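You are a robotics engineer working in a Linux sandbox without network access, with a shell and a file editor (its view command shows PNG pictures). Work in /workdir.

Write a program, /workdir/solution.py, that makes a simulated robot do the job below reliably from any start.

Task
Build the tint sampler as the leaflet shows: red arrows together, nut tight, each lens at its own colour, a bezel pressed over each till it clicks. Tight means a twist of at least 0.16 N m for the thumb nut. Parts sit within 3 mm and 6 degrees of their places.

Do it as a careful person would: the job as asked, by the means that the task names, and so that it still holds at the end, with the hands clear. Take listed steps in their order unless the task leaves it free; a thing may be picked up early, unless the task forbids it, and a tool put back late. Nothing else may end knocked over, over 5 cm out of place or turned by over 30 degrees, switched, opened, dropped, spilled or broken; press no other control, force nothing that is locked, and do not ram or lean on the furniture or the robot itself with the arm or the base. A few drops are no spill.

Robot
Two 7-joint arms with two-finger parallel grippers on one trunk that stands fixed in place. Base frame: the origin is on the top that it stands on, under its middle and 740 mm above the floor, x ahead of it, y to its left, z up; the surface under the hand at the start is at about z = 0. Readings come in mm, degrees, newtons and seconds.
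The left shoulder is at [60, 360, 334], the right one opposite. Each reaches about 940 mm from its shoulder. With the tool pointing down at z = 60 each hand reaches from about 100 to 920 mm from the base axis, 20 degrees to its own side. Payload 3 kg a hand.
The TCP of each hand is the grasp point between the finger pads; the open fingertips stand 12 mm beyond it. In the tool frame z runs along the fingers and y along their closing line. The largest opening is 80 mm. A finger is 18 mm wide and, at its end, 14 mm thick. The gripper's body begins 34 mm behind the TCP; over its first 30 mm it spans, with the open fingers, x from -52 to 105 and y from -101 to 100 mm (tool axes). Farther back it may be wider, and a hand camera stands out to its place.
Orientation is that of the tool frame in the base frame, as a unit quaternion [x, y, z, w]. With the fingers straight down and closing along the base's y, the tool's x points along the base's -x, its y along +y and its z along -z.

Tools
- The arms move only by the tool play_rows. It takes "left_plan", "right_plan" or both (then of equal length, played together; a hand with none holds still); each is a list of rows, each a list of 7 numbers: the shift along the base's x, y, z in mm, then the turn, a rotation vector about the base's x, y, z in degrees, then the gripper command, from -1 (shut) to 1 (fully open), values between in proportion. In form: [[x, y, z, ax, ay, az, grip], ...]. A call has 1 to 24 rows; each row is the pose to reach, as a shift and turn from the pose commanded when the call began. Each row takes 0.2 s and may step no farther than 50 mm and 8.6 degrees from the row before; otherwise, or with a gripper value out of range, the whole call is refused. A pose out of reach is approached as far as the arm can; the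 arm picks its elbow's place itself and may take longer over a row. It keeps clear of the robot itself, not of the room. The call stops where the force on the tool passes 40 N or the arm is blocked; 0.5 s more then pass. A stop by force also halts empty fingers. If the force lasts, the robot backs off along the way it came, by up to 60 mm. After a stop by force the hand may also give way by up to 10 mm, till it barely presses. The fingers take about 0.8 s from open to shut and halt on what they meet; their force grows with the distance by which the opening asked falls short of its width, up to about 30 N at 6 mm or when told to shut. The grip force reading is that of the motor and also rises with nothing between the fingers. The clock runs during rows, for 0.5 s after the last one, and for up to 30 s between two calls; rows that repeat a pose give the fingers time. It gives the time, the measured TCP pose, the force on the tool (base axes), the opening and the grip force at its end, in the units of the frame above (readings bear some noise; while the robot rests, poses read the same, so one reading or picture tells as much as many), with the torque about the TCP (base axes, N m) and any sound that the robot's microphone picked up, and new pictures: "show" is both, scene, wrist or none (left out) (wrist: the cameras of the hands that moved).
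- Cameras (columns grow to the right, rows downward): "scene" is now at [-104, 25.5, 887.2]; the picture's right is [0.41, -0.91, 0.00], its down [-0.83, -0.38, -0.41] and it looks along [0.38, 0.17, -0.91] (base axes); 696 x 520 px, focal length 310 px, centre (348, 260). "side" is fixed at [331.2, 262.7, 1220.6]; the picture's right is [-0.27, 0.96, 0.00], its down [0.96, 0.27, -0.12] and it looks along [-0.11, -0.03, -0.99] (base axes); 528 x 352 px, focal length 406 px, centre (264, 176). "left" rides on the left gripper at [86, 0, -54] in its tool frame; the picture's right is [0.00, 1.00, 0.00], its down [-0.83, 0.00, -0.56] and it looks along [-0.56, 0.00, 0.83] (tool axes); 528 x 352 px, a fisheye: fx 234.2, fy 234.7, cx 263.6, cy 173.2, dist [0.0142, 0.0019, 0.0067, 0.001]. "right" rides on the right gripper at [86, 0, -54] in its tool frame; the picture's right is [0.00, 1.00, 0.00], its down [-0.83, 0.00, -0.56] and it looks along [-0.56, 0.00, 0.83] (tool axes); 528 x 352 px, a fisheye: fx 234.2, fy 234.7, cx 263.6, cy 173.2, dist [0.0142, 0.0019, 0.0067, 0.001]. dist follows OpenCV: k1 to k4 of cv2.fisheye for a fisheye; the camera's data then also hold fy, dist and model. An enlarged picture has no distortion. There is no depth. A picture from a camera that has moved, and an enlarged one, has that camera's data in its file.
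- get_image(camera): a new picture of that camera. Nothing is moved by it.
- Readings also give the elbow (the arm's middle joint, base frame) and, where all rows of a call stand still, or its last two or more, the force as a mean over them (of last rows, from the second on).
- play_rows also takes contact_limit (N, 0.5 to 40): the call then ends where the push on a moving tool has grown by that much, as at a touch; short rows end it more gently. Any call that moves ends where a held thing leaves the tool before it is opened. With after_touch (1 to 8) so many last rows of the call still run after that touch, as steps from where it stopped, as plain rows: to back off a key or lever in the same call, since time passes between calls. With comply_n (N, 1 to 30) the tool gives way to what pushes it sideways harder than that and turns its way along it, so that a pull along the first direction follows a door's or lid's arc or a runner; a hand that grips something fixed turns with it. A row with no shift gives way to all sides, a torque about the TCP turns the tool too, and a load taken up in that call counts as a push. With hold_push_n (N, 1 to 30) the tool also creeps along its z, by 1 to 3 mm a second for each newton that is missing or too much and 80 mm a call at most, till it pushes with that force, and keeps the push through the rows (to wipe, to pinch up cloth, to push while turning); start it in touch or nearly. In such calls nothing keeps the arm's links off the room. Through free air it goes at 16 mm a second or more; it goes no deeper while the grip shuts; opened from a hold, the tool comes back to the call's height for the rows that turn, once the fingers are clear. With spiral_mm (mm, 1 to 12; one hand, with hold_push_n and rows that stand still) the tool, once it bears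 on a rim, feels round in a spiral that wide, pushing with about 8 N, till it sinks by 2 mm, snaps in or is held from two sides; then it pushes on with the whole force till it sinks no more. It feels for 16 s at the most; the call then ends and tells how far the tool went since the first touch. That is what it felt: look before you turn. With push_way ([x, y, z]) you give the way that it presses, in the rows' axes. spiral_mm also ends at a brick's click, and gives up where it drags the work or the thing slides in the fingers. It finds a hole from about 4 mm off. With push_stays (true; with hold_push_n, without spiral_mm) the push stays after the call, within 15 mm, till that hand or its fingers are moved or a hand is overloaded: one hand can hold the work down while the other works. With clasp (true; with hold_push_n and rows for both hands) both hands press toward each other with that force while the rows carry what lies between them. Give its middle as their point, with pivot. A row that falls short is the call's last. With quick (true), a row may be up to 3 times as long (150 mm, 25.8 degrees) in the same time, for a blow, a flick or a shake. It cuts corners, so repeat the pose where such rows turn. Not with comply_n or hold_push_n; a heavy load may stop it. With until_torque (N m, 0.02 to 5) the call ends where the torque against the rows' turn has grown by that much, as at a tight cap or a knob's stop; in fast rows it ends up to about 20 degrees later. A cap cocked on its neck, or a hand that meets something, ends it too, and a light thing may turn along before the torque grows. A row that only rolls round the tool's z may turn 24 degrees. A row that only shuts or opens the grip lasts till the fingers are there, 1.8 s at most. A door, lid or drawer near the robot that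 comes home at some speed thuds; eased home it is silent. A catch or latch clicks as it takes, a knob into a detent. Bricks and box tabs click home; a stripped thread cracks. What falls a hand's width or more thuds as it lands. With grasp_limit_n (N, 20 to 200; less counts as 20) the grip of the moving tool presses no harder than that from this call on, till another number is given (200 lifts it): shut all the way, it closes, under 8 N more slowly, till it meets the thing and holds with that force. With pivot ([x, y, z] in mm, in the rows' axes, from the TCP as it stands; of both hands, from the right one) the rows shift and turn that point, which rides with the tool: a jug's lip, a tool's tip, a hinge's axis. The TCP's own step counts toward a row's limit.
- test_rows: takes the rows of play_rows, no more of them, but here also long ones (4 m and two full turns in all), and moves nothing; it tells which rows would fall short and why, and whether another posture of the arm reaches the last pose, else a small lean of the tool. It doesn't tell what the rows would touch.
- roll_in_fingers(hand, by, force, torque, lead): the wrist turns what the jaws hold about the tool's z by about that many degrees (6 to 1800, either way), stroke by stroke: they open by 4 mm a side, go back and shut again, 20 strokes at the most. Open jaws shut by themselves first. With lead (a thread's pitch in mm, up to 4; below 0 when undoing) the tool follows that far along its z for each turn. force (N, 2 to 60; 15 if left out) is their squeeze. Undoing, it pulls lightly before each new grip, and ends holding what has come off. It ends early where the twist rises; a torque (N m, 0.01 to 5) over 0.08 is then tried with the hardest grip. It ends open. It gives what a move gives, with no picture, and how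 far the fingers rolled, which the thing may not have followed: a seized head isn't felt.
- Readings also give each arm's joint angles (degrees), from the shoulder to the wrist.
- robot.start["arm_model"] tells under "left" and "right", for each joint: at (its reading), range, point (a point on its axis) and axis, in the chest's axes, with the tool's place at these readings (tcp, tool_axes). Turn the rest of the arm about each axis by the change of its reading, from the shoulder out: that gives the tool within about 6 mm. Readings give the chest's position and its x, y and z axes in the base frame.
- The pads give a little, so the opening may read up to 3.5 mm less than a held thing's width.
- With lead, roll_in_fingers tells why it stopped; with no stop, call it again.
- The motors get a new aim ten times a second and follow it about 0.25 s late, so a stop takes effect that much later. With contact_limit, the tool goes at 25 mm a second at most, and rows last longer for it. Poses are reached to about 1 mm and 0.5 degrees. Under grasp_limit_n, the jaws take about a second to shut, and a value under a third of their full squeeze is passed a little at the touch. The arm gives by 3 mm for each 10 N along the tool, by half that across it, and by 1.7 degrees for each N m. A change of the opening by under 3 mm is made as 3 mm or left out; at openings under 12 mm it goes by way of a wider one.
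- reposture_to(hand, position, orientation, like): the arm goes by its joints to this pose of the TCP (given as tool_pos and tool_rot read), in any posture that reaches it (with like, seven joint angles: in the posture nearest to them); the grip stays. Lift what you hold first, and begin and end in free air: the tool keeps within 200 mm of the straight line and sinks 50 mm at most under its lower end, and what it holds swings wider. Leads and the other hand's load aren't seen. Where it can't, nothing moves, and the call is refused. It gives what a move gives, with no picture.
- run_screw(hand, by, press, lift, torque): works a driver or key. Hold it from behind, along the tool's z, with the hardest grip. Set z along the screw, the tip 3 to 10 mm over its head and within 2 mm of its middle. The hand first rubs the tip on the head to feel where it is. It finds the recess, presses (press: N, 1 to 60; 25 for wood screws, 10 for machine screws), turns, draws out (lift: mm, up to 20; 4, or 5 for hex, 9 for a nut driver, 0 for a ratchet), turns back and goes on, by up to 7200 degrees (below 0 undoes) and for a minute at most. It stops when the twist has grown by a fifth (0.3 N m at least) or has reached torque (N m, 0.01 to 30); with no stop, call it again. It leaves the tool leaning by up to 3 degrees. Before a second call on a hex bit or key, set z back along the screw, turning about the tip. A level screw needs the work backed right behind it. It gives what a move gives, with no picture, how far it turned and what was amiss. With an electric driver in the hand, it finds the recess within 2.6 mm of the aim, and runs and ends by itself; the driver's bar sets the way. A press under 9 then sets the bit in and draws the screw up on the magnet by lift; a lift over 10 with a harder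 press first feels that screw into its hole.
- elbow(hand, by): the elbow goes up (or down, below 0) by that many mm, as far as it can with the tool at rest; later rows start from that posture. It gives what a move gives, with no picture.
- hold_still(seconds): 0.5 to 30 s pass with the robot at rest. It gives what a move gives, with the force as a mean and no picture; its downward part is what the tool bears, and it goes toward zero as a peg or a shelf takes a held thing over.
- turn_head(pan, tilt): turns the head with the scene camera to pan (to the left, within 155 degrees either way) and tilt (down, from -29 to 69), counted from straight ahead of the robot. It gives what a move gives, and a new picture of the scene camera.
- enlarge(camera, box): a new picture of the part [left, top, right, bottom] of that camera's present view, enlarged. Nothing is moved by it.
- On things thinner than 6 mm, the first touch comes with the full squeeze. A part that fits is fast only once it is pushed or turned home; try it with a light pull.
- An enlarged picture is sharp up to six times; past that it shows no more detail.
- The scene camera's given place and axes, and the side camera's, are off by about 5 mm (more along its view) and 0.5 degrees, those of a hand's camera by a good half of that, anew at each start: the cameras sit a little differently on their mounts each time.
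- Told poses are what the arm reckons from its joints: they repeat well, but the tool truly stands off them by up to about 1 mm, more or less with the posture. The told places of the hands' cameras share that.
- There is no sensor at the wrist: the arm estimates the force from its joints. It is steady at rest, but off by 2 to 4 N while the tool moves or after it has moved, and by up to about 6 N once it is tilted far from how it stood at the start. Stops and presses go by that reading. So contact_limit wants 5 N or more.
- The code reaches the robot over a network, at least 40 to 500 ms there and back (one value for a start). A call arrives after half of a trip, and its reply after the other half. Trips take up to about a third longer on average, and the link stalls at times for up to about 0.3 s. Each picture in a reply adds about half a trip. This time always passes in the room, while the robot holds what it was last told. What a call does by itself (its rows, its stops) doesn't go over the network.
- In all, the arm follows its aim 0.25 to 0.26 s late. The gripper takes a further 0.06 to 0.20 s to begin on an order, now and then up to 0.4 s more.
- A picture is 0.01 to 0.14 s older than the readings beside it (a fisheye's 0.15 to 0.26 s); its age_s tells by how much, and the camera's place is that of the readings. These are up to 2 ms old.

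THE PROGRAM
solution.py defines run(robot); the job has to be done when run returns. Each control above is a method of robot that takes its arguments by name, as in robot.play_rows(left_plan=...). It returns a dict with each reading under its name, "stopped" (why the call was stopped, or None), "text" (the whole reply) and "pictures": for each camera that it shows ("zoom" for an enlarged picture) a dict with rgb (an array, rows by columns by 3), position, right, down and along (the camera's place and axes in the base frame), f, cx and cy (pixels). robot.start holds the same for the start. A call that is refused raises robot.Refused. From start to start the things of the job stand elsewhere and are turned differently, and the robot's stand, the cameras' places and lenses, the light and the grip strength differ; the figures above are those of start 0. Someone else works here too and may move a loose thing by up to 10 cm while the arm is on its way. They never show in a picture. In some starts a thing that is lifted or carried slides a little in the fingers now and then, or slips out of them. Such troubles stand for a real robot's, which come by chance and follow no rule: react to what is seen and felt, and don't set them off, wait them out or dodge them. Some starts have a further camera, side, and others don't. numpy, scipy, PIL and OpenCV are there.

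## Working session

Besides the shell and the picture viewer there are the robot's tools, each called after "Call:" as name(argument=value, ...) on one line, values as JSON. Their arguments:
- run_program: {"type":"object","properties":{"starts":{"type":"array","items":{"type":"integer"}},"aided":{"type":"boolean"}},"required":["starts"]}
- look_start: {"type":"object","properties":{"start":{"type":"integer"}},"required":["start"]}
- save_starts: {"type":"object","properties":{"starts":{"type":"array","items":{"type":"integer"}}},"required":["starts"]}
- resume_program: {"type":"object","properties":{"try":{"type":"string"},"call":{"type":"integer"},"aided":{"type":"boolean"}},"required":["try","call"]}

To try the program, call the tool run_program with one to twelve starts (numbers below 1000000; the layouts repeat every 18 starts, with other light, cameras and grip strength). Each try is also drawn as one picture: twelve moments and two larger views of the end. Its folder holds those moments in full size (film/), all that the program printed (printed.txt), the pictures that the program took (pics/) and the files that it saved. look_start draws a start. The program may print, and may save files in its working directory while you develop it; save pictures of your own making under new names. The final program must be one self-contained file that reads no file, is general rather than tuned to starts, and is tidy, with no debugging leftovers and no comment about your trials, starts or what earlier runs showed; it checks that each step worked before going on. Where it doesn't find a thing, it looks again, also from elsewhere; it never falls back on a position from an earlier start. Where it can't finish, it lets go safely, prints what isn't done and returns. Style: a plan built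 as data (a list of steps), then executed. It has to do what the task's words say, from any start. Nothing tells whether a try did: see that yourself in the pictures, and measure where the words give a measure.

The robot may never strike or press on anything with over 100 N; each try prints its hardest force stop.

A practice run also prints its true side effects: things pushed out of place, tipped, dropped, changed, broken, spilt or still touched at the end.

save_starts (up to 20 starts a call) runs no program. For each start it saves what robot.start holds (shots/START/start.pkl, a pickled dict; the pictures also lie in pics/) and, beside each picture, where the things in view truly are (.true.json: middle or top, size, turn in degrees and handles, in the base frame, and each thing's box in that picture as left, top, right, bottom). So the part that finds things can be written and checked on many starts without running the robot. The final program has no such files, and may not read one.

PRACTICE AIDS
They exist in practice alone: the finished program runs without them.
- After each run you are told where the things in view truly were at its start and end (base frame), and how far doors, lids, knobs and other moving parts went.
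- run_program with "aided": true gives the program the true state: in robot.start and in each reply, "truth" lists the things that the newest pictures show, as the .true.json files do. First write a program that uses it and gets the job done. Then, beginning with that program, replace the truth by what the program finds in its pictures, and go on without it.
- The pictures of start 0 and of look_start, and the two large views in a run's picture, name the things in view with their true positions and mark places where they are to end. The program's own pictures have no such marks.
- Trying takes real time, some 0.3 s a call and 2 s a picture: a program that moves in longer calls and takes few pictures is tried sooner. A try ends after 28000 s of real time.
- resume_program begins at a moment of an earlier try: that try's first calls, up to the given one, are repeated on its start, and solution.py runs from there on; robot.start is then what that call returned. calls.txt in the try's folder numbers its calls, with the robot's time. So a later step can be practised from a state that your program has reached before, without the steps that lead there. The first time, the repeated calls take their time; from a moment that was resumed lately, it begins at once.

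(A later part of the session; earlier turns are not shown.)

```bash
cd /workdir; ls; wc -l src/*; cat build.py; cat src/a_head.py src/b_view.py src/c_parts.py
```

```text
__pycache__
bezels.json
build.py
dev.py
ed.py
lay.py
m1.pkl
m1.py
m10.py
m11.py
m12.py
m13.py
m2.py
m3.py
m4.py
m5.py
m6.py
m7.py
m8.py
m9.py
meas.py
mont.py
pics
runs
selfc.py
shots
solution.py
src
start0
t1.py
t10.py
t11.py
t12.py
t13.py
t14.py
t15.py
t16.py
t17.py
t18.py
t19.py
t2.py
t20.py
t21.py
t22.py
t23.py
t3.py
t4.py
t5.py
t6.py
t7.py
t8.py
t9.py
tr.sh
v
x1.py
x2.py
x3.py
xcommon.py
xl.py
xres.py
   98 src/a_head.py
  180 src/b_view.py
  102 src/c_parts.py
  177 src/d_find.py
   98 src/e_arm.py
  190 src/f_hand.py
  195 src/g_room.py
  159 src/h_stock.py
  214 src/i_handle.py
  298 src/j_job.py
   51 src/z_debug.py
 1762 total
import glob,sys
files=sorted(glob.glob('/workdir/src/[a-y]_*.py'))
text=''.join(open(f).read().rstrip('\n')+'\n\n\n' for f in files).rstrip('\n')+'\n'
if 'final' not in sys.argv: text+=open('/workdir/src/z_debug.py').read()
for extra in sys.argv[1:]:
    if extra.endswith('.py'): text+=open(extra).read()
open('/workdir/solution.py','w').write(text); compile(text,'solution.py','exec'); print(len(text.splitlines()),'lines')
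"""Builds the tint sampler: wheel on the foot, thumb nut tight, eight lenses, eight bezels.

Lengths are in mm and angles in degrees, in the base frame unless a name says otherwise.
"""
from collections import namedtuple

import cv2
import numpy as np
from scipy.ndimage import distance_transform_edt, gaussian_filter1d, map_coordinates, maximum_filter
from scipy.optimize import linear_sum_assignment
from scipy.spatial.transform import Rotation

# ---------------------------------------------------------------- poses

UP = np.array([0.0, 0.0, 1.0])


def turn(vector):
    """The rotation matrix of a rotation vector."""
    return Rotation.from_rotvec(np.array(vector, float), degrees=True).as_matrix()


def turn_of(matrix):
    return Rotation.from_matrix(matrix).as_rotvec(degrees=True)


def heading(degrees):
    """Level unit vectors at these angles from the x axis."""
    a = np.radians(degrees)
    return np.stack([np.cos(a), np.sin(a), np.zeros_like(a)], -1)


def bearing(vector):
    return np.degrees(np.arctan2(vector[..., 1], vector[..., 0]))


def wrap(degrees):
    return (degrees + 180.0) % 360.0 - 180.0


def apart(a, b=(0.0, 0.0)):
    """The level distance between points."""
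    return np.linalg.norm(np.asarray(a)[..., :2] - np.asarray(b)[..., :2], axis=-1)


class Pose:
    """A frame: its origin p and its axes as the columns of R."""

    def __init__(self, p, R=np.eye(3)):
        self.p, self.R = np.array(p, float), np.array(R, float)

    def __matmul__(self, other):
        return Pose(self(other.p), self.R @ other.R)

    def __call__(self, points):
        return np.asarray(points, float) @ self.R.T + self.p

    def inverse(self):
        return Pose(-self.p @ self.R, self.R.T)

    def shifted(self, by):
        return Pose(self.p + by, self.R)

    def turned(self, by, about=None):
        about = self.p if about is None else about
        return Pose(about + turn(by) @ (self.p - about), turn(by) @ self.R)

    @property
    def yaw(self):
        return float(bearing(self.R[:, 0]))

    @property
    def tilt(self):
        return float(np.degrees(np.arccos(min(1.0, abs(self.R[2, 2])))))


def level(p, yaw=0.0):
    return Pose(p, turn(yaw * UP))


def tool_axes(yaws, lean=0.0):
    """The tool with its fingers down and its camera looking along a heading; it leans toward the camera."""
    return turn(np.multiply.outer(yaws, UP)) @ turn([0, -lean, 0]) @ np.diag([-1.0, 1.0, -1.0])


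def unit(vectors):
    return vectors / (np.linalg.norm(vectors, axis=-1, keepdims=True) + 1e-12)


def dot(a, b):
    return (a * b).sum(-1, keepdims=True)


def grid(*axes):
    """Every combination of the values, one to a row."""
    return np.stack(np.meshgrid(*axes, indexing="ij"), -1).reshape(-1, len(axes)).astype(float)


# ---------------------------------------------------------------- pictures

Outline = namedtuple("Outline", "points tangents")
Fit = namedtuple("Fit", "pose support")


def circle(x, y, z, radius, step=2.0):
    angles = np.linspace(0, 360, int(np.clip(2 * np.pi * radius / step, 24, 180)), endpoint=False)
    return Outline([x, y, z] + radius * heading(angles), heading(angles + 90))


def line(start, end, count=20):
    return Outline(np.linspace(start, end, count), np.tile(unit(np.subtract(end, start)), (count, 1)))


def joined(outlines):
    return Outline(*(np.vstack(arrays) for arrays in zip(*outlines)))


def in_sight(outline, eye, tubes):
    """The part of an outline that upright tubes (x, y, inner and outer radius, foot, top) don't hide."""
    points = outline.points
    slope = (eye - points)[:, :2] / (eye - points)[:, 2:]
    seen = np.ones(len(points), bool)
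    for x, y, inner, outer, foot, top in tubes:
        start = points[:, :2] - [x, y]
        low, high = np.maximum(foot - points[:, 2], 0.3), top - points[:, 2]
        nearest = np.clip(-(start * slope).sum(1) / ((slope ** 2).sum(1) + 1e-9), low, high)
        radii = [np.linalg.norm(start + slope * rise[:, None], axis=1) for rise in (low, high, nearest)]
        seen &= (high < low) | (np.max(radii, 0) < inner) | (np.min(radii, 0) > outer)
    return Outline(points[seen], outline.tangents[seen])


def thin_edges(rgb, blur):
    """Edges one pixel wide, as complex numbers of doubled angle whose size nears 1 on a clear edge."""
    smooth = cv2.GaussianBlur(rgb, (0, 0), blur)
    slope = (cv2.Sobel(smooth, cv2.CV_32F, 1, 0) + 1j * cv2.Sobel(smooth, cv2.CV_32F, 0, 1)) * blur / 8
    doubled = (slope ** 2).sum(2)
    gradient = 100 * np.sqrt(doubled)
    ridge = cv2.Canny(gradient.real.astype(np.int16), gradient.imag.astype(np.int16), 50, 70, L2gradient=True) > 0
    return ridge * doubled / (np.abs(doubled) + (0.04 * (smooth.mean(2) + 16)) ** 2)


def widened(edges, width):
    """Thin edges spread out to this many pixels."""
    real, imaginary = (cv2.GaussianBlur(part.astype(np.float32), (0, 0), width) for part in (edges.real, edges.imag))
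    field = (real + 1j * imaginary) * width * np.sqrt(2 * np.pi)
    return field / np.maximum(1, np.abs(field))


def told_camera(picture):
    axes = np.column_stack([picture["right"], picture["down"], picture["along"]])
    return Pose(picture["position"], Rotation.from_matrix(axes).as_matrix())


class View:
    """A picture with its camera, and a mask of the pixels that are worth looking at."""

    def __init__(self, picture, camera):
        self.rgb = np.asarray(picture["rgb"], np.float32)
        self.camera = camera
        self.focal = np.array([picture["f"], picture.get("fy", picture["f"])])
        self.centre = np.array([picture["cx"], picture["cy"]])
        self.fisheye = picture.get("dist")
        self.size = np.array(self.rgb.shape[1::-1])
        self.open = np.ones(self.rgb.shape[:2], np.uint8)
        if self.fisheye is not None:
            rows, columns = np.indices(self.open.shape)
            self.open[np.hypot(columns - self.centre[0], rows - self.centre[1]) > 1.08 * self.focal[0]] = 0

    def project(self, points):
        local = (np.asarray(points, float) - self.camera.p) @ self.camera.R
        if self.fisheye is None:
            return local[..., :2] / np.maximum(local[..., 2:], 1.0) * self.focal + self.centre
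        off = np.linalg.norm(local[..., :2], axis=-1, keepdims=True) + 1e-9
        angle = np.arctan2(off, local[..., 2:])
        bent = angle * np.polyval([*self.fisheye[::-1], 1.0], angle ** 2)
        return local[..., :2] / off * bent * self.focal + self.centre

    def scale(self, points):
        """Pixels for each mm at these points."""
        return self.focal[0] / np.linalg.norm(np.asarray(points) - self.camera.p, axis=-1)

    def hide(self, points):
        """Masks the convex body with these corners."""
        hull = cv2.convexHull(np.clip(self.project(points), -8000, 8000).astype(np.int32))
        cv2.fillConvexPoly(self.open, hull, 0)

    def shows(self, pixels):
        inside = ((pixels > 3) & (pixels < self.size - 3)).all(-1)
        at = np.clip(pixels, 0, self.size - 1).astype(int)
        return inside & (self.open[at[..., 1], at[..., 0]] > 0)

    def sample(self, pixels):
        at = [pixels[..., 1] - 0.5, pixels[..., 0] - 0.5]
        return np.stack([map_coordinates(self.rgb[..., k], at, order=1, mode="nearest") for k in range(3)], -1)

    def colours(self, points):
        """The colours at those of the points that are in the picture."""
        pixels = self.project(points)
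        return self.sample(pixels[self.shows(pixels)])

    def trace(self, outline, pose):
        """An outline in the picture: its pixels and their normals."""
        pixels = self.project(pose(outline.points))
        along = unit(self.project(pose(outline.points + 0.1 * outline.tangents)) - pixels)
        return pixels, along[:, ::-1] * [1, -1]

    def edges(self, pixels, normals, reach):
        """The clearest edge within reach (pixels) across each point: its pixel and its contrast."""
        steps = np.arange(-np.ceil(reach.max()) - 3, np.ceil(reach.max()) + 3.1, 0.5)
        across = pixels[:, None] + steps[:, None] * normals[:, None]
        along = normals[:, None, ::-1] * [1, -1]
        profiles = np.mean([self.sample(across + k * along) for k in (-2.4, -1.2, 0, 1.2, 2.4)], 0)
        slope = np.linalg.norm(gaussian_filter1d(profiles, 2.0, axis=1, order=1, mode="nearest"), axis=2)
        before, here, after = slope[:, :-2], slope[:, 1:-1], slope[:, 2:]
        off = steps[1:-1] / reach[:, None]
        merit = here * (here >= before) * (here > after) * (np.abs(off) <= 1) * (1 - 0.6 * off ** 2)
        rows, best = np.arange(len(pixels)), merit.argmax(1)
        before, here, after = before[rows, best], here[rows, best], after[rows, best]
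        shift = steps[1:-1][best] + 0.25 * (before - after) / np.minimum(before - 2 * here + after, -1e-9)
        found = merit[rows, best] > 0
        return pixels + (shift * found)[:, None] * normals, found * here / (profiles[rows, best + 1].mean(1) + 16)

    def refine(self, outline, guess, spread, change):
        """Moves a pose, from a first change of the guess, till its outline lies on the picture's edges."""
        def moved(change):
            return guess @ Pose(change[:3], turn(change[3:]))

        stiffness = np.diag(1 / np.square(spread))
        for reach in (0.8, 0.6, 0.4):
            pixels, normals = self.trace(outline, moved(change))
            width = np.maximum(reach * self.scale(moved(change)(outline.points)), 1.5)
            seen = self.shows(pixels + normals * width[:, None]) & self.shows(pixels - normals * width[:, None])
            if seen.sum() < 20:
                return Fit(guess, 0.0)
            points, normals, width = outline.points[seen], normals[seen], width[seen]
            edges, contrast = self.edges(pixels[seen], normals, width)
            trust = np.clip((contrast - 0.006) / 0.02, 0, 1)

            def misses(change):
                return ((self.project(moved(change)(points)) - edges) * normals).sum(1)

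            slopes = np.column_stack([(misses(change + 0.01 * e) - misses(change)) / 0.01 for e in np.eye(6)])
            for _ in range(4):
                miss = misses(change)
                weight = 0.25 * trust / (1 + (miss / (0.5 * width)) ** 2) ** 2
                change = change - np.linalg.solve(slopes.T @ (slopes * weight[:, None]) + stiffness,
                                                  slopes.T @ (miss * weight) + stiffness @ change)
        return Fit(moved(change), float(np.mean((trust > 0.2) & (np.abs(misses(change)) < 0.6 * width))))

    def locate(self, shape, guess, spread):
        """Fits a shape to the picture; the support is the share of its visible outline that lies on edges.

        spread holds the expected errors of the guess: three shifts and three turns in its own axes.
        """
        outline = in_sight(shape.outline, guess.inverse()(self.camera.p), shape.tubes)
        pixels, normals = self.trace(outline, guess)
        seen = np.flatnonzero(self.shows(pixels))
        if len(seen) < 20:
            return Fit(guess, 0.0)
        seen = seen[::1 + len(seen) // 200]
        facing = (normals[seen, 0] - 1j * normals[seen, 1]) ** 2
        scale = np.median(self.scale(guess(outline.points[seen])))
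        edges = thin_edges(self.rgb, np.clip(0.35 * scale, 1.0, 1.8)) * self.open
        lever = np.repeat([1.0, np.degrees(1 / shape.radius)], 3)
        random = np.random.default_rng(0)
        changes = random.normal(size=(2400, 6)) * spread
        for tolerance in (1.2, 0.6, 0.3):
            turns = guess.R @ turn(changes[:, 3:])
            pixels = self.project(outline.points[seen] @ turns.transpose(0, 2, 1) + guess(changes[:, None, :3]))
            at = np.clip(pixels, 0, self.size - 1).astype(int)
            field = widened(edges, max(0.8, tolerance * scale))
            scores = (field[at[..., 1], at[..., 0]] * facing).real.mean(1) - 0.004 * ((changes / spread) ** 2).sum(1)
            best = changes[np.argsort(-scores)[:40]]
            jitter = np.minimum(0.5 * np.asarray(spread), 0.6 * tolerance * lever)
            changes = np.repeat(best, 20, 0) + random.normal(size=(800, 6)) * jitter
        return max((self.refine(outline, guess, spread, change) for change in best[:12:4]), key=lambda fit: fit.support)


# ---------------------------------------------------------------- the parts
# Each part's frame stands in the middle of its underside; the x axis points at the red arrow.

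FOOT_RADIUS, FOOT_TOP, STUD_TOP, PITCH = 125.7, 22.0, 58.0, 1.25
WHEEL_RADIUS, PLATE, WINDOW, RIM_TOP, HUB_RADIUS, HUB_TOP = 112.8, 4.0, 17.57, 7.5, 16.5, 24.0
RIM_RADIUS = 22.9
NUT_RADIUS, NUT_HEIGHT = 14.9, 15.0
LENS_RADIUS, LENS_EDGE, PEG_TOP = 20.0, 4.5, 20.0
BEZEL_RADIUS, BEZEL_HOLE, BEZEL_WALL, BEZEL_TOP = 26.5, 17.4, 8.25, 9.0
POCKET_ANGLES = 22.5 + 45.0 * np.arange(8)
POCKETS = 80.0 * heading(POCKET_ANGLES) + PLATE * UP
DOTS = 32.0 * heading(POCKET_ANGLES) + PLATE * UP

LEAFLET_DEPTH, LEAFLET_WIDTH, LEAFLET_HEIGHT = 151.0, 422.0, 264.0

# The lenses' colours over white, in the leaflet's order.
TINTS = {"yellow": (100, 90, 1), "orange": (99, 35, 1), "brown": (68, 58, 53), "grey": (65, 65, 65),
         "pink": (101, 42, 72), "purple": (40, 13, 75), "blue": (7, 30, 92), "green": (16, 77, 30)}

SMALL = ("nut", "lens", "bezel")

# The room that each kind takes up, as posts round its axis: radius and top.
BULK = {
    "foot": [(FOOT_RADIUS, FOOT_TOP), (10.0, STUD_TOP)],
    "wheel": [(WHEEL_RADIUS, RIM_TOP), (HUB_RADIUS, HUB_TOP)],
    "nut": [(NUT_RADIUS, NUT_HEIGHT)],
    "lens": [(LENS_RADIUS, LENS_EDGE + 1.5)],
    "bezel": [(BEZEL_RADIUS, BEZEL_TOP)],
    "peg": [(34.0, 8.0), (10.0, PEG_TOP)],
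}

Shape = namedtuple("Shape", "outline tubes radius height")


def wheel_shape(covered=(), nut=False):
    """The wheel, with bezels on the covered pockets."""
    edges = [circle(*dot, 7.68) for dot in DOTS] + [circle(0, 0, z, WHEEL_RADIUS, 4.0) for z in (0.0, PLATE)]
    tubes = [(0, 0, -1, HUB_RADIUS, PLATE, HUB_TOP + NUT_HEIGHT * nut), (0, 0, 104, WHEEL_RADIUS, 0.0, PLATE)]
    for index, (x, y, _) in enumerate(POCKETS):
        if index in covered:
            tubes.append((x, y, -1, BEZEL_RADIUS, PLATE, PLATE + BEZEL_WALL))
            edges += [circle(x, y, PLATE + BEZEL_WALL, BEZEL_RADIUS), circle(x, y, PLATE + BEZEL_TOP, BEZEL_HOLE)]
        else:
            tubes += [(x, y, WINDOW, RIM_RADIUS, 0.0, PLATE), (x, y, 20.5, RIM_RADIUS, PLATE, RIM_TOP)]
            edges += [circle(x, y, z, WINDOW) for z in (0.0, PLATE)] + [circle(x, y, RIM_TOP, RIM_RADIUS, 3.0)]
    return Shape(joined(edges), tubes, WHEEL_RADIUS, PLATE)


def foot_shape():
    edges = [circle(0, 0, z, FOOT_RADIUS, 4.0) for z in (0.0, FOOT_TOP)]
    return Shape(joined(edges), [(0, 0, -1, FOOT_RADIUS, 0.0, FOOT_TOP)], FOOT_RADIUS, FOOT_TOP)


def ring_shape(radius, wall, hole=None, top=None, lip=None, waist=0.0):
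    edges = [circle(0, 0, z, radius, 1.0) for z in (waist, wall)]
    edges += [circle(0, 0, z, hole, 1.0) for z in (top, lip) if z is not None]
    return Shape(joined(edges), [(0, 0, hole or -1, radius, 0.0, wall)], radius, wall)


SHAPES = {
    "foot": foot_shape(),
    "wheel": wheel_shape(),
    "nut": ring_shape(NUT_RADIUS, NUT_HEIGHT, 4.3, NUT_HEIGHT, waist=6.2),
    "lens": ring_shape(LENS_RADIUS, LENS_EDGE),
    "bezel": ring_shape(BEZEL_RADIUS, BEZEL_WALL, BEZEL_HOLE, BEZEL_TOP, 5.7),
}


def visible(shape, pose, view):
    return in_sight(shape.outline, pose.inverse()(view.camera.p), shape.tubes)


def leaflet_border(margin):
    """Points round the sloping leaflet, this far outside its edge; its frame lies in the middle of its lower edge."""
    slope = np.array([LEAFLET_DEPTH, 0.0, LEAFLET_HEIGHT])
    low, high, side = -margin * unit(slope), slope + margin * unit(slope), np.array([0, LEAFLET_WIDTH / 2 + margin, 0])
    corners = [low - side, low + side, high + side, high - side]
    return np.vstack([np.linspace(corners[k - 1], corners[k], 12) for k in range(4)])


def envelope(pose, radius, height):
    """Points round the foot and the top of a cylinder."""
    ring = radius * heading(np.arange(0, 360, 30))
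    return pose(np.vstack([ring, ring + height * UP]))


class Thing:
    """A part of the sampler, or a peg of the lens tray. Its pose is None till it has been seen."""

    def __init__(self, kind, colour=None, pose=None):
        self.kind, self.colour, self.pose = kind, colour, pose
        self.name = f"{colour} {kind}" if colour else kind
        self.seat = None  # its pose in the wheel's frame, once it is fitted
        self.rough = False  # seen by the head's camera alone

    @property
    def posts(self):
        x, y, z = self.pose.p
        rise = BULK[self.kind][0][0] * np.sin(np.radians(self.pose.tilt))
        return [(x, y, radius, z + top + rise) for radius, top in BULK[self.kind]]
```

```bash
cd /workdir; cat src/e_arm.py src/f_hand.py
```

```text
# ---------------------------------------------------------------- the arms

TIP = 11.5  # from the grasp point to the fingertips
FULL_OPENING = 80.0
HOVER = 90.0  # the height of the grasp point from which a hand goes straight down
ROW_SHIFT, ROW_TURN, ROW_ROLL, ROWS = 40.0, 8.0, 23.0, 24
STRETCHED, FOLDED = 35.0, 172.0  # the elbow's readings at which the arm is nearly straight and nearly shut


def spin(axis, degrees):
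    """Rotation matrices about one axis by each of the angles."""
    cross = np.cross(np.eye(3), axis)
    a = np.radians(degrees)[:, None, None]
    return np.eye(3) + np.sin(a) * cross + (1 - np.cos(a)) * (cross @ cross)


def angle_between(a, b):
    return np.arccos(np.clip(unit(a) @ unit(b), -1, 1))


class Chain:
    """An arm's kinematics, for many postures at once.

    The wrist sits to one side of the tool's axis. Its swing round that axis, which is 0 with the wrist
    between the tool and the shoulder, picks one of the postures that reach a pose.
    """

    def __init__(self, model, chest):
        self.zero, self.range = np.array(model["at"]), np.array(model["range"])
        self.range[3] = STRETCHED, FOLDED
        self.points = chest(model["point"])
        self.axes = unit(np.array(model["axis"]) @ chest.R.T)
        self.tool = chest @ Pose(model["tcp"], Rotation.from_matrix(np.transpose(model["tool_axes"])).as_matrix())
        self.shoulder, _, upper_end, elbow, wrist = self.points[:5]
        down = self.tool.R[:, 2]
        self.drop = (self.tool.p - wrist) @ down
        aside = self.tool.p - wrist - self.drop * down
        self.offset = np.linalg.norm(aside)
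        self.bones = np.linalg.norm([elbow - self.shoulder, wrist - elbow], axis=1)
        hinge = np.cross(upper_end - self.shoulder, elbow - upper_end)
        senses = np.array([UP, hinge, upper_end - self.shoulder, hinge, wrist - elbow, np.cross(aside, down), down])
        self.directions = np.vstack([self.axes * np.sign(dot(self.axes, senses)), self.tool.R[:, 0]])
        self.bends = angle_between(self.directions[2], elbow - self.shoulder), \
            angle_between(self.directions[4], wrist - elbow)

    def forward(self, postures):
        """The joints' points and directions, and the tool's place and axes."""
        R, p = np.tile(np.eye(3), (len(postures), 1, 1)), np.zeros((len(postures), 3))
        points, directions = [], []
        for point, axis, direction, change in zip(self.points, self.axes, self.directions, (postures - self.zero).T):
            points.append(R @ point + p)
            directions.append(R @ direction)
            R = R @ spin(axis, change)
            p = points[-1] - R @ point
        return np.stack(points, 1), np.stack(directions, 1), R @ self.tool.p + p, R @ self.tool.R

    def solve(self, places, yaws, swings=0.0, flips=1.0, lean=0.0):
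        """The postures that point the tool down at these places; NaN where there is none.

        A flip of -1 gives the same place of the elbow with the shoulder turned the other way round.
        """
        places, yaws, swings = np.broadcast_arrays(np.atleast_2d(places), np.c_[yaws], np.c_[swings])
        tool = tool_axes(yaws[:, 0], lean)
        down = tool[:, :, 2]
        flange = places - self.drop * down - self.shoulder
        across = unit(np.cross(heading(bearing(flange) + swings[:, 0]), down))
        span = flange - self.offset * np.cross(down, across)
        length, along = np.linalg.norm(span, axis=1, keepdims=True), unit(span)
        upper, lower = self.bones
        with np.errstate(invalid="ignore", divide="ignore"):
            rise = np.arccos((upper ** 2 + length ** 2 - lower ** 2) / (2 * upper * length)) + self.bends[0]
            fall = np.arccos((lower ** 2 + length ** 2 - upper ** 2) / (2 * lower * length)) + self.bends[1]
            side = unit(across - dot(across, along) * along)
            out = dot(along, across) / np.tan(fall) / dot(side, across)
            top = np.cross(along, side)
            elbow = out * side + np.sqrt(1 - out ** 2) * top * np.sign(top[:, 2:])
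        upper_arm, hinge = np.cos(rise) * along + np.sin(rise) * elbow, np.cross(elbow, along)
        pitch = unit(np.cross(UP, upper_arm))
        wanted = [pitch * np.sign(dot(pitch, hinge)) * np.c_[flips], upper_arm, hinge,
                  np.cos(fall) * along - np.sin(fall) * elbow, across, down, tool[:, :, 0]]
        R, changes = np.tile(np.eye(3), (len(places), 1, 1)), []
        for axis, direction, want in zip(self.axes, self.directions[1:], wanted):
            have = R @ direction
            changes.append(np.degrees(np.arctan2(dot(R @ axis, np.cross(have, want)), dot(have, want)))[:, 0])
            R = R @ spin(axis, changes[-1])
        middle = self.range.mean(1)
        return middle + wrap(self.zero + np.transpose(changes) - middle)

    def slack(self, postures):
        """How far the tightest joint is from its end; joints that turn far in a short move count for less.

        With the elbow out to one side, the forearm meets the shoulder before the elbow is shut.
        """
        above, below = postures - self.range[:, 0], self.range[:, 1] - postures
        below[:, 3] = 2 * (below[:, 3] - 7 * np.sin(np.radians(postures[:, 2])) ** 4)
        return np.nan_to_num(np.minimum(above, below) / [5, 2, 5, 1, 2, 1, 2], nan=-90.0).min(1)


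# ---------------------------------------------------------------- the hands

MOUNT = Pose([86.2, 0.0, -53.8], turn([0, -34.22, 0]) @ [[0, -1, 0], [1, 0, 0], [0, 0, 1]])
SHUT = 0.0
# A parked arm points outward, with its shoulder's housing turned out of the other hand's way.
BERTH = np.array([-135.0, 14.0, 48.0, 106.0, -11.0, 64.0, -84.0])


class Setback(Exception):
    """Something went wrong that another try may mend."""


class Refusal(Setback):
    """The robot would not do a call; nothing has moved."""


class Link:
    """The robot, with its newest readings and the number of snaps that it has heard."""

    def __init__(self, robot):
        self.robot, self.readings, self.snaps = robot, robot.start, 0

    def __call__(self, control, **arguments):
        try:
            reply = getattr(self.robot, control)(**arguments)
        except self.robot.Refused as refusal:
            raise Refusal(f"{control} was refused: {refusal}") from None
        if "left_tool_pos" in reply:
            self.readings = reply
        self.snaps += "snap" in str(reply.get("heard"))
        return reply

    def enlarged(self, name, whole, pixels):
        """An enlarged view of the square round these pixels of a camera's whole view."""
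        low, high = np.clip(pixels.min(0), 0, whole.size), np.clip(pixels.max(0), 0, whole.size)
        half = np.clip((high - low).max() / 2, whole.size[0] / 12, whole.size[1] / 2)
        middle = np.clip((low + high) / 2, half, whole.size - half)
        box = [int(round(edge)) for edge in (*(middle - half), *(middle + half))]
        return View(self("enlarge", camera=name, box=box)["pictures"]["zoom"], whole.camera)


def pad_shape(width):
    """The borders of the black finger pads, in the tool frame."""
    borders = [([8.64, 9.33, -6.0], [8.64, 9.33, 7.5]), ([7.0, 8.25, -6.55], [-7.5, 8.25, -6.55]),
               ([8.64, 2.5, 8.5], [8.64, 7.5, 8.5]), ([-8.64, 2.5, -6.55], [-8.64, 7.5, -6.55])]
    edges = [line(*(np.add(ends, [0, width / 2, 0]) * [1, side, 1])) for ends in borders for side in (-1, 1)]
    return Shape(joined(edges), [], width / 2, 0.0)


class Hand:
    """One arm with its gripper and camera. Its aim is the pose that the tool would take in free air."""

    def __init__(self, link, side):
        start = link.robot.start
        self.link, self.side, self.lens = link, side, start["pictures"][side]
        self.chain = Chain(start["arm_model"][side], Pose(start["chest position"], np.transpose(start["chest axes"])))
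        self.outward = np.sign(self.chain.shoulder[1])
        self.berth = self.chain.forward(BERTH[None])[2][0]
        self.mount, self.aim, self.opening, self.lean = MOUNT, self.pose, FULL_OPENING, 0.0
        self.load = self.hold = None  # the thing in the fingers, and its pose in the tool frame

    def reading(self, name):
        return np.array(self.link.readings[f"{self.side}_{name}"], float)

    @property
    def pose(self):
        return Pose(self.reading("tool_pos"), Rotation.from_quat(self.reading("tool_rot")).as_matrix())

    @property
    def yaw(self):
        return self.pose.yaw + 180

    @property
    def posture(self):
        return self.reading("joint angles")

    @property
    def width(self):
        return float(self.reading("width"))

    @property
    def parked(self):
        return apart(self.pose.p, self.berth) < 20

    def at(self, place):
        """The tool at a place, turned as it is now."""
        return Pose(place, tool_axes(self.yaw, self.lean))

    def play(self, poses, **options):
        """Plays one row for each pose."""
        grip = 2 * self.opening / FULL_OPENING - 1
        rows = [[*(pose.p - self.aim.p), *turn_of(pose.R @ self.aim.R.T), grip] for pose in poses]
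        reply = self.link("play_rows", **{f"{self.side}_plan": np.round(rows, 3).tolist()}, **options)
        self.aim = self.pose if reply["stopped"] else poses[-1]
        return reply

    def way(self, goal, step=ROW_SHIFT, start=None):
        """Poses along the straight way to the goal."""
        start = start or self.aim
        shift, spin_by = goal.p - start.p, turn_of(goal.R @ start.R.T)
        count = int(max(np.linalg.norm(shift) / step, np.linalg.norm(spin_by) / ROW_TURN)) + 1
        return [start.turned(spin_by * share).shifted(shift * share) for share in np.arange(1, count + 1) / count]

    def move(self, goal, step=ROW_SHIFT, **options):
        """Goes straight to a pose in free air."""
        for _ in range(3):
            rows = self.way(goal, step) + [goal]
            for first in range(0, len(rows), ROWS):
                stopped = self.play(rows[first:first + ROWS], **options)["stopped"]
                if stopped:
                    raise Setback(f"the {self.side} hand stopped: {stopped}")
            self.aim = self.pose
            if np.linalg.norm(self.aim.p - goal.p) < 1.0:
                return
        if np.linalg.norm(self.aim.p - goal.p) > 3.0:
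            raise Setback(f"the {self.side} hand fell short of its goal")

    def lower(self, goal):
        """Goes down to a pose, feeling its way over the last stretch; False if it met something."""
        if self.aim.p[2] > goal.p[2] + 28:
            self.move(goal.shifted(25 * UP))
        return not self.play(self.way(goal, 5.0) + [goal], contact_limit=7)["stopped"]

    def rise(self, height=HOVER):
        if self.pose.p[2] < height - 3:
            self.move(Pose([*self.pose.p[:2], height], self.pose.R))

    def rock_down(self, goal, high, low):
        """Goes from one height over a pose to another, rocking so that a held part finds its way in.

        Returns how far above the pose the tool ends.
        """
        rocks = 4.0 * np.sin(0.4 * np.pi * np.arange(21)) * (0.6 if self.load.kind == "wheel" else 1.0)
        rows = [goal.turned(rock * UP).shifted(z * UP) for rock, z in zip(rocks, np.linspace(high, low, len(rocks)))]
        self.play(rows, contact_limit=16)
        return self.pose.p[2] - goal.p[2]

    def screw(self, angle, pitch=PITCH, step=ROW_ROLL, **options):
        """Turns clockwise, and sinks as a thread of this pitch does."""
        turns = np.linspace(0, angle, int(angle / step) + 2)[1:]
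        return self.play([self.aim.turned(-by * UP).shifted(-pitch * by / 360 * UP) for by in turns], **options)

    def grip(self, opening):
        if opening != self.opening:
            self.opening = opening
            self.play([self.aim])

    def take_posture(self, posture, splits=3):
        """Goes by the joints to a posture; in shorter legs if the robot refuses the whole way."""
        points, _, place, axes = self.chain.forward(posture[None])
        try:
            reply = self.link("reposture_to", hand=self.side, position=place[0].tolist(), like=posture.tolist(),
                              orientation=Rotation.from_matrix(axes[0]).as_quat().tolist())
        except Refusal:
            if not splits:
                raise
            self.take_posture((self.posture + posture) / 2, splits - 1)
            return self.take_posture(posture, splits - 1)
        self.aim = self.pose
        if reply["stopped"] or np.linalg.norm(self.reading("elbow") - points[0, 3]) > 60:
            raise Setback(f"the {self.side} arm did not reach its posture: {reply['stopped']}")

    def look(self, points=None):
        """The camera's view, enlarged round the points if there are any, with the hand masked."""
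        tool = self.pose
        if points is None:
            view = View(self.link("get_image", camera=self.side)["pictures"][self.side], tool @ self.mount)
        else:
            whole = View(self.lens, tool @ self.mount)
            view = self.link.enlarged(self.side, whole, whole.project(points))
        for side in (-1, 1):
            outward = np.array([1, side, 1])
            pad = grid([-9.5, 9.5], self.width / 2 + np.array([-0.5, 15.0]), [-7.0, 10.0])
            root = grid([-12.0, 12.0], self.width / 2 + np.array([10.0, 30.0]), [-36.0])
            view.hide(tool(pad * outward))
            view.hide(tool(np.vstack([pad[pad[:, 2] < 0], root]) * outward))
        for y in range(-120, 120, 20):
            view.hide(tool(grid([-25.0, 25.0], [y, y + 20], [-32.0, -60.0])))
        return view

    def calibrate(self):
        """Finds where the camera truly sits from its picture of the open fingers."""
        shape, whole = pad_shape(self.width), View(self.lens, MOUNT)
        view = self.link.enlarged(self.side, whole, whole.project(1.2 * shape.outline.points))
        fit = view.locate(shape, Pose([0, 0, 0]), np.array([3.0, 3.0, 3.0, 0.05, 0.05, 0.05]))
        if fit.support > 0.6:
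            self.mount = fit.pose.inverse() @ MOUNT
        return fit.support > 0.6
```

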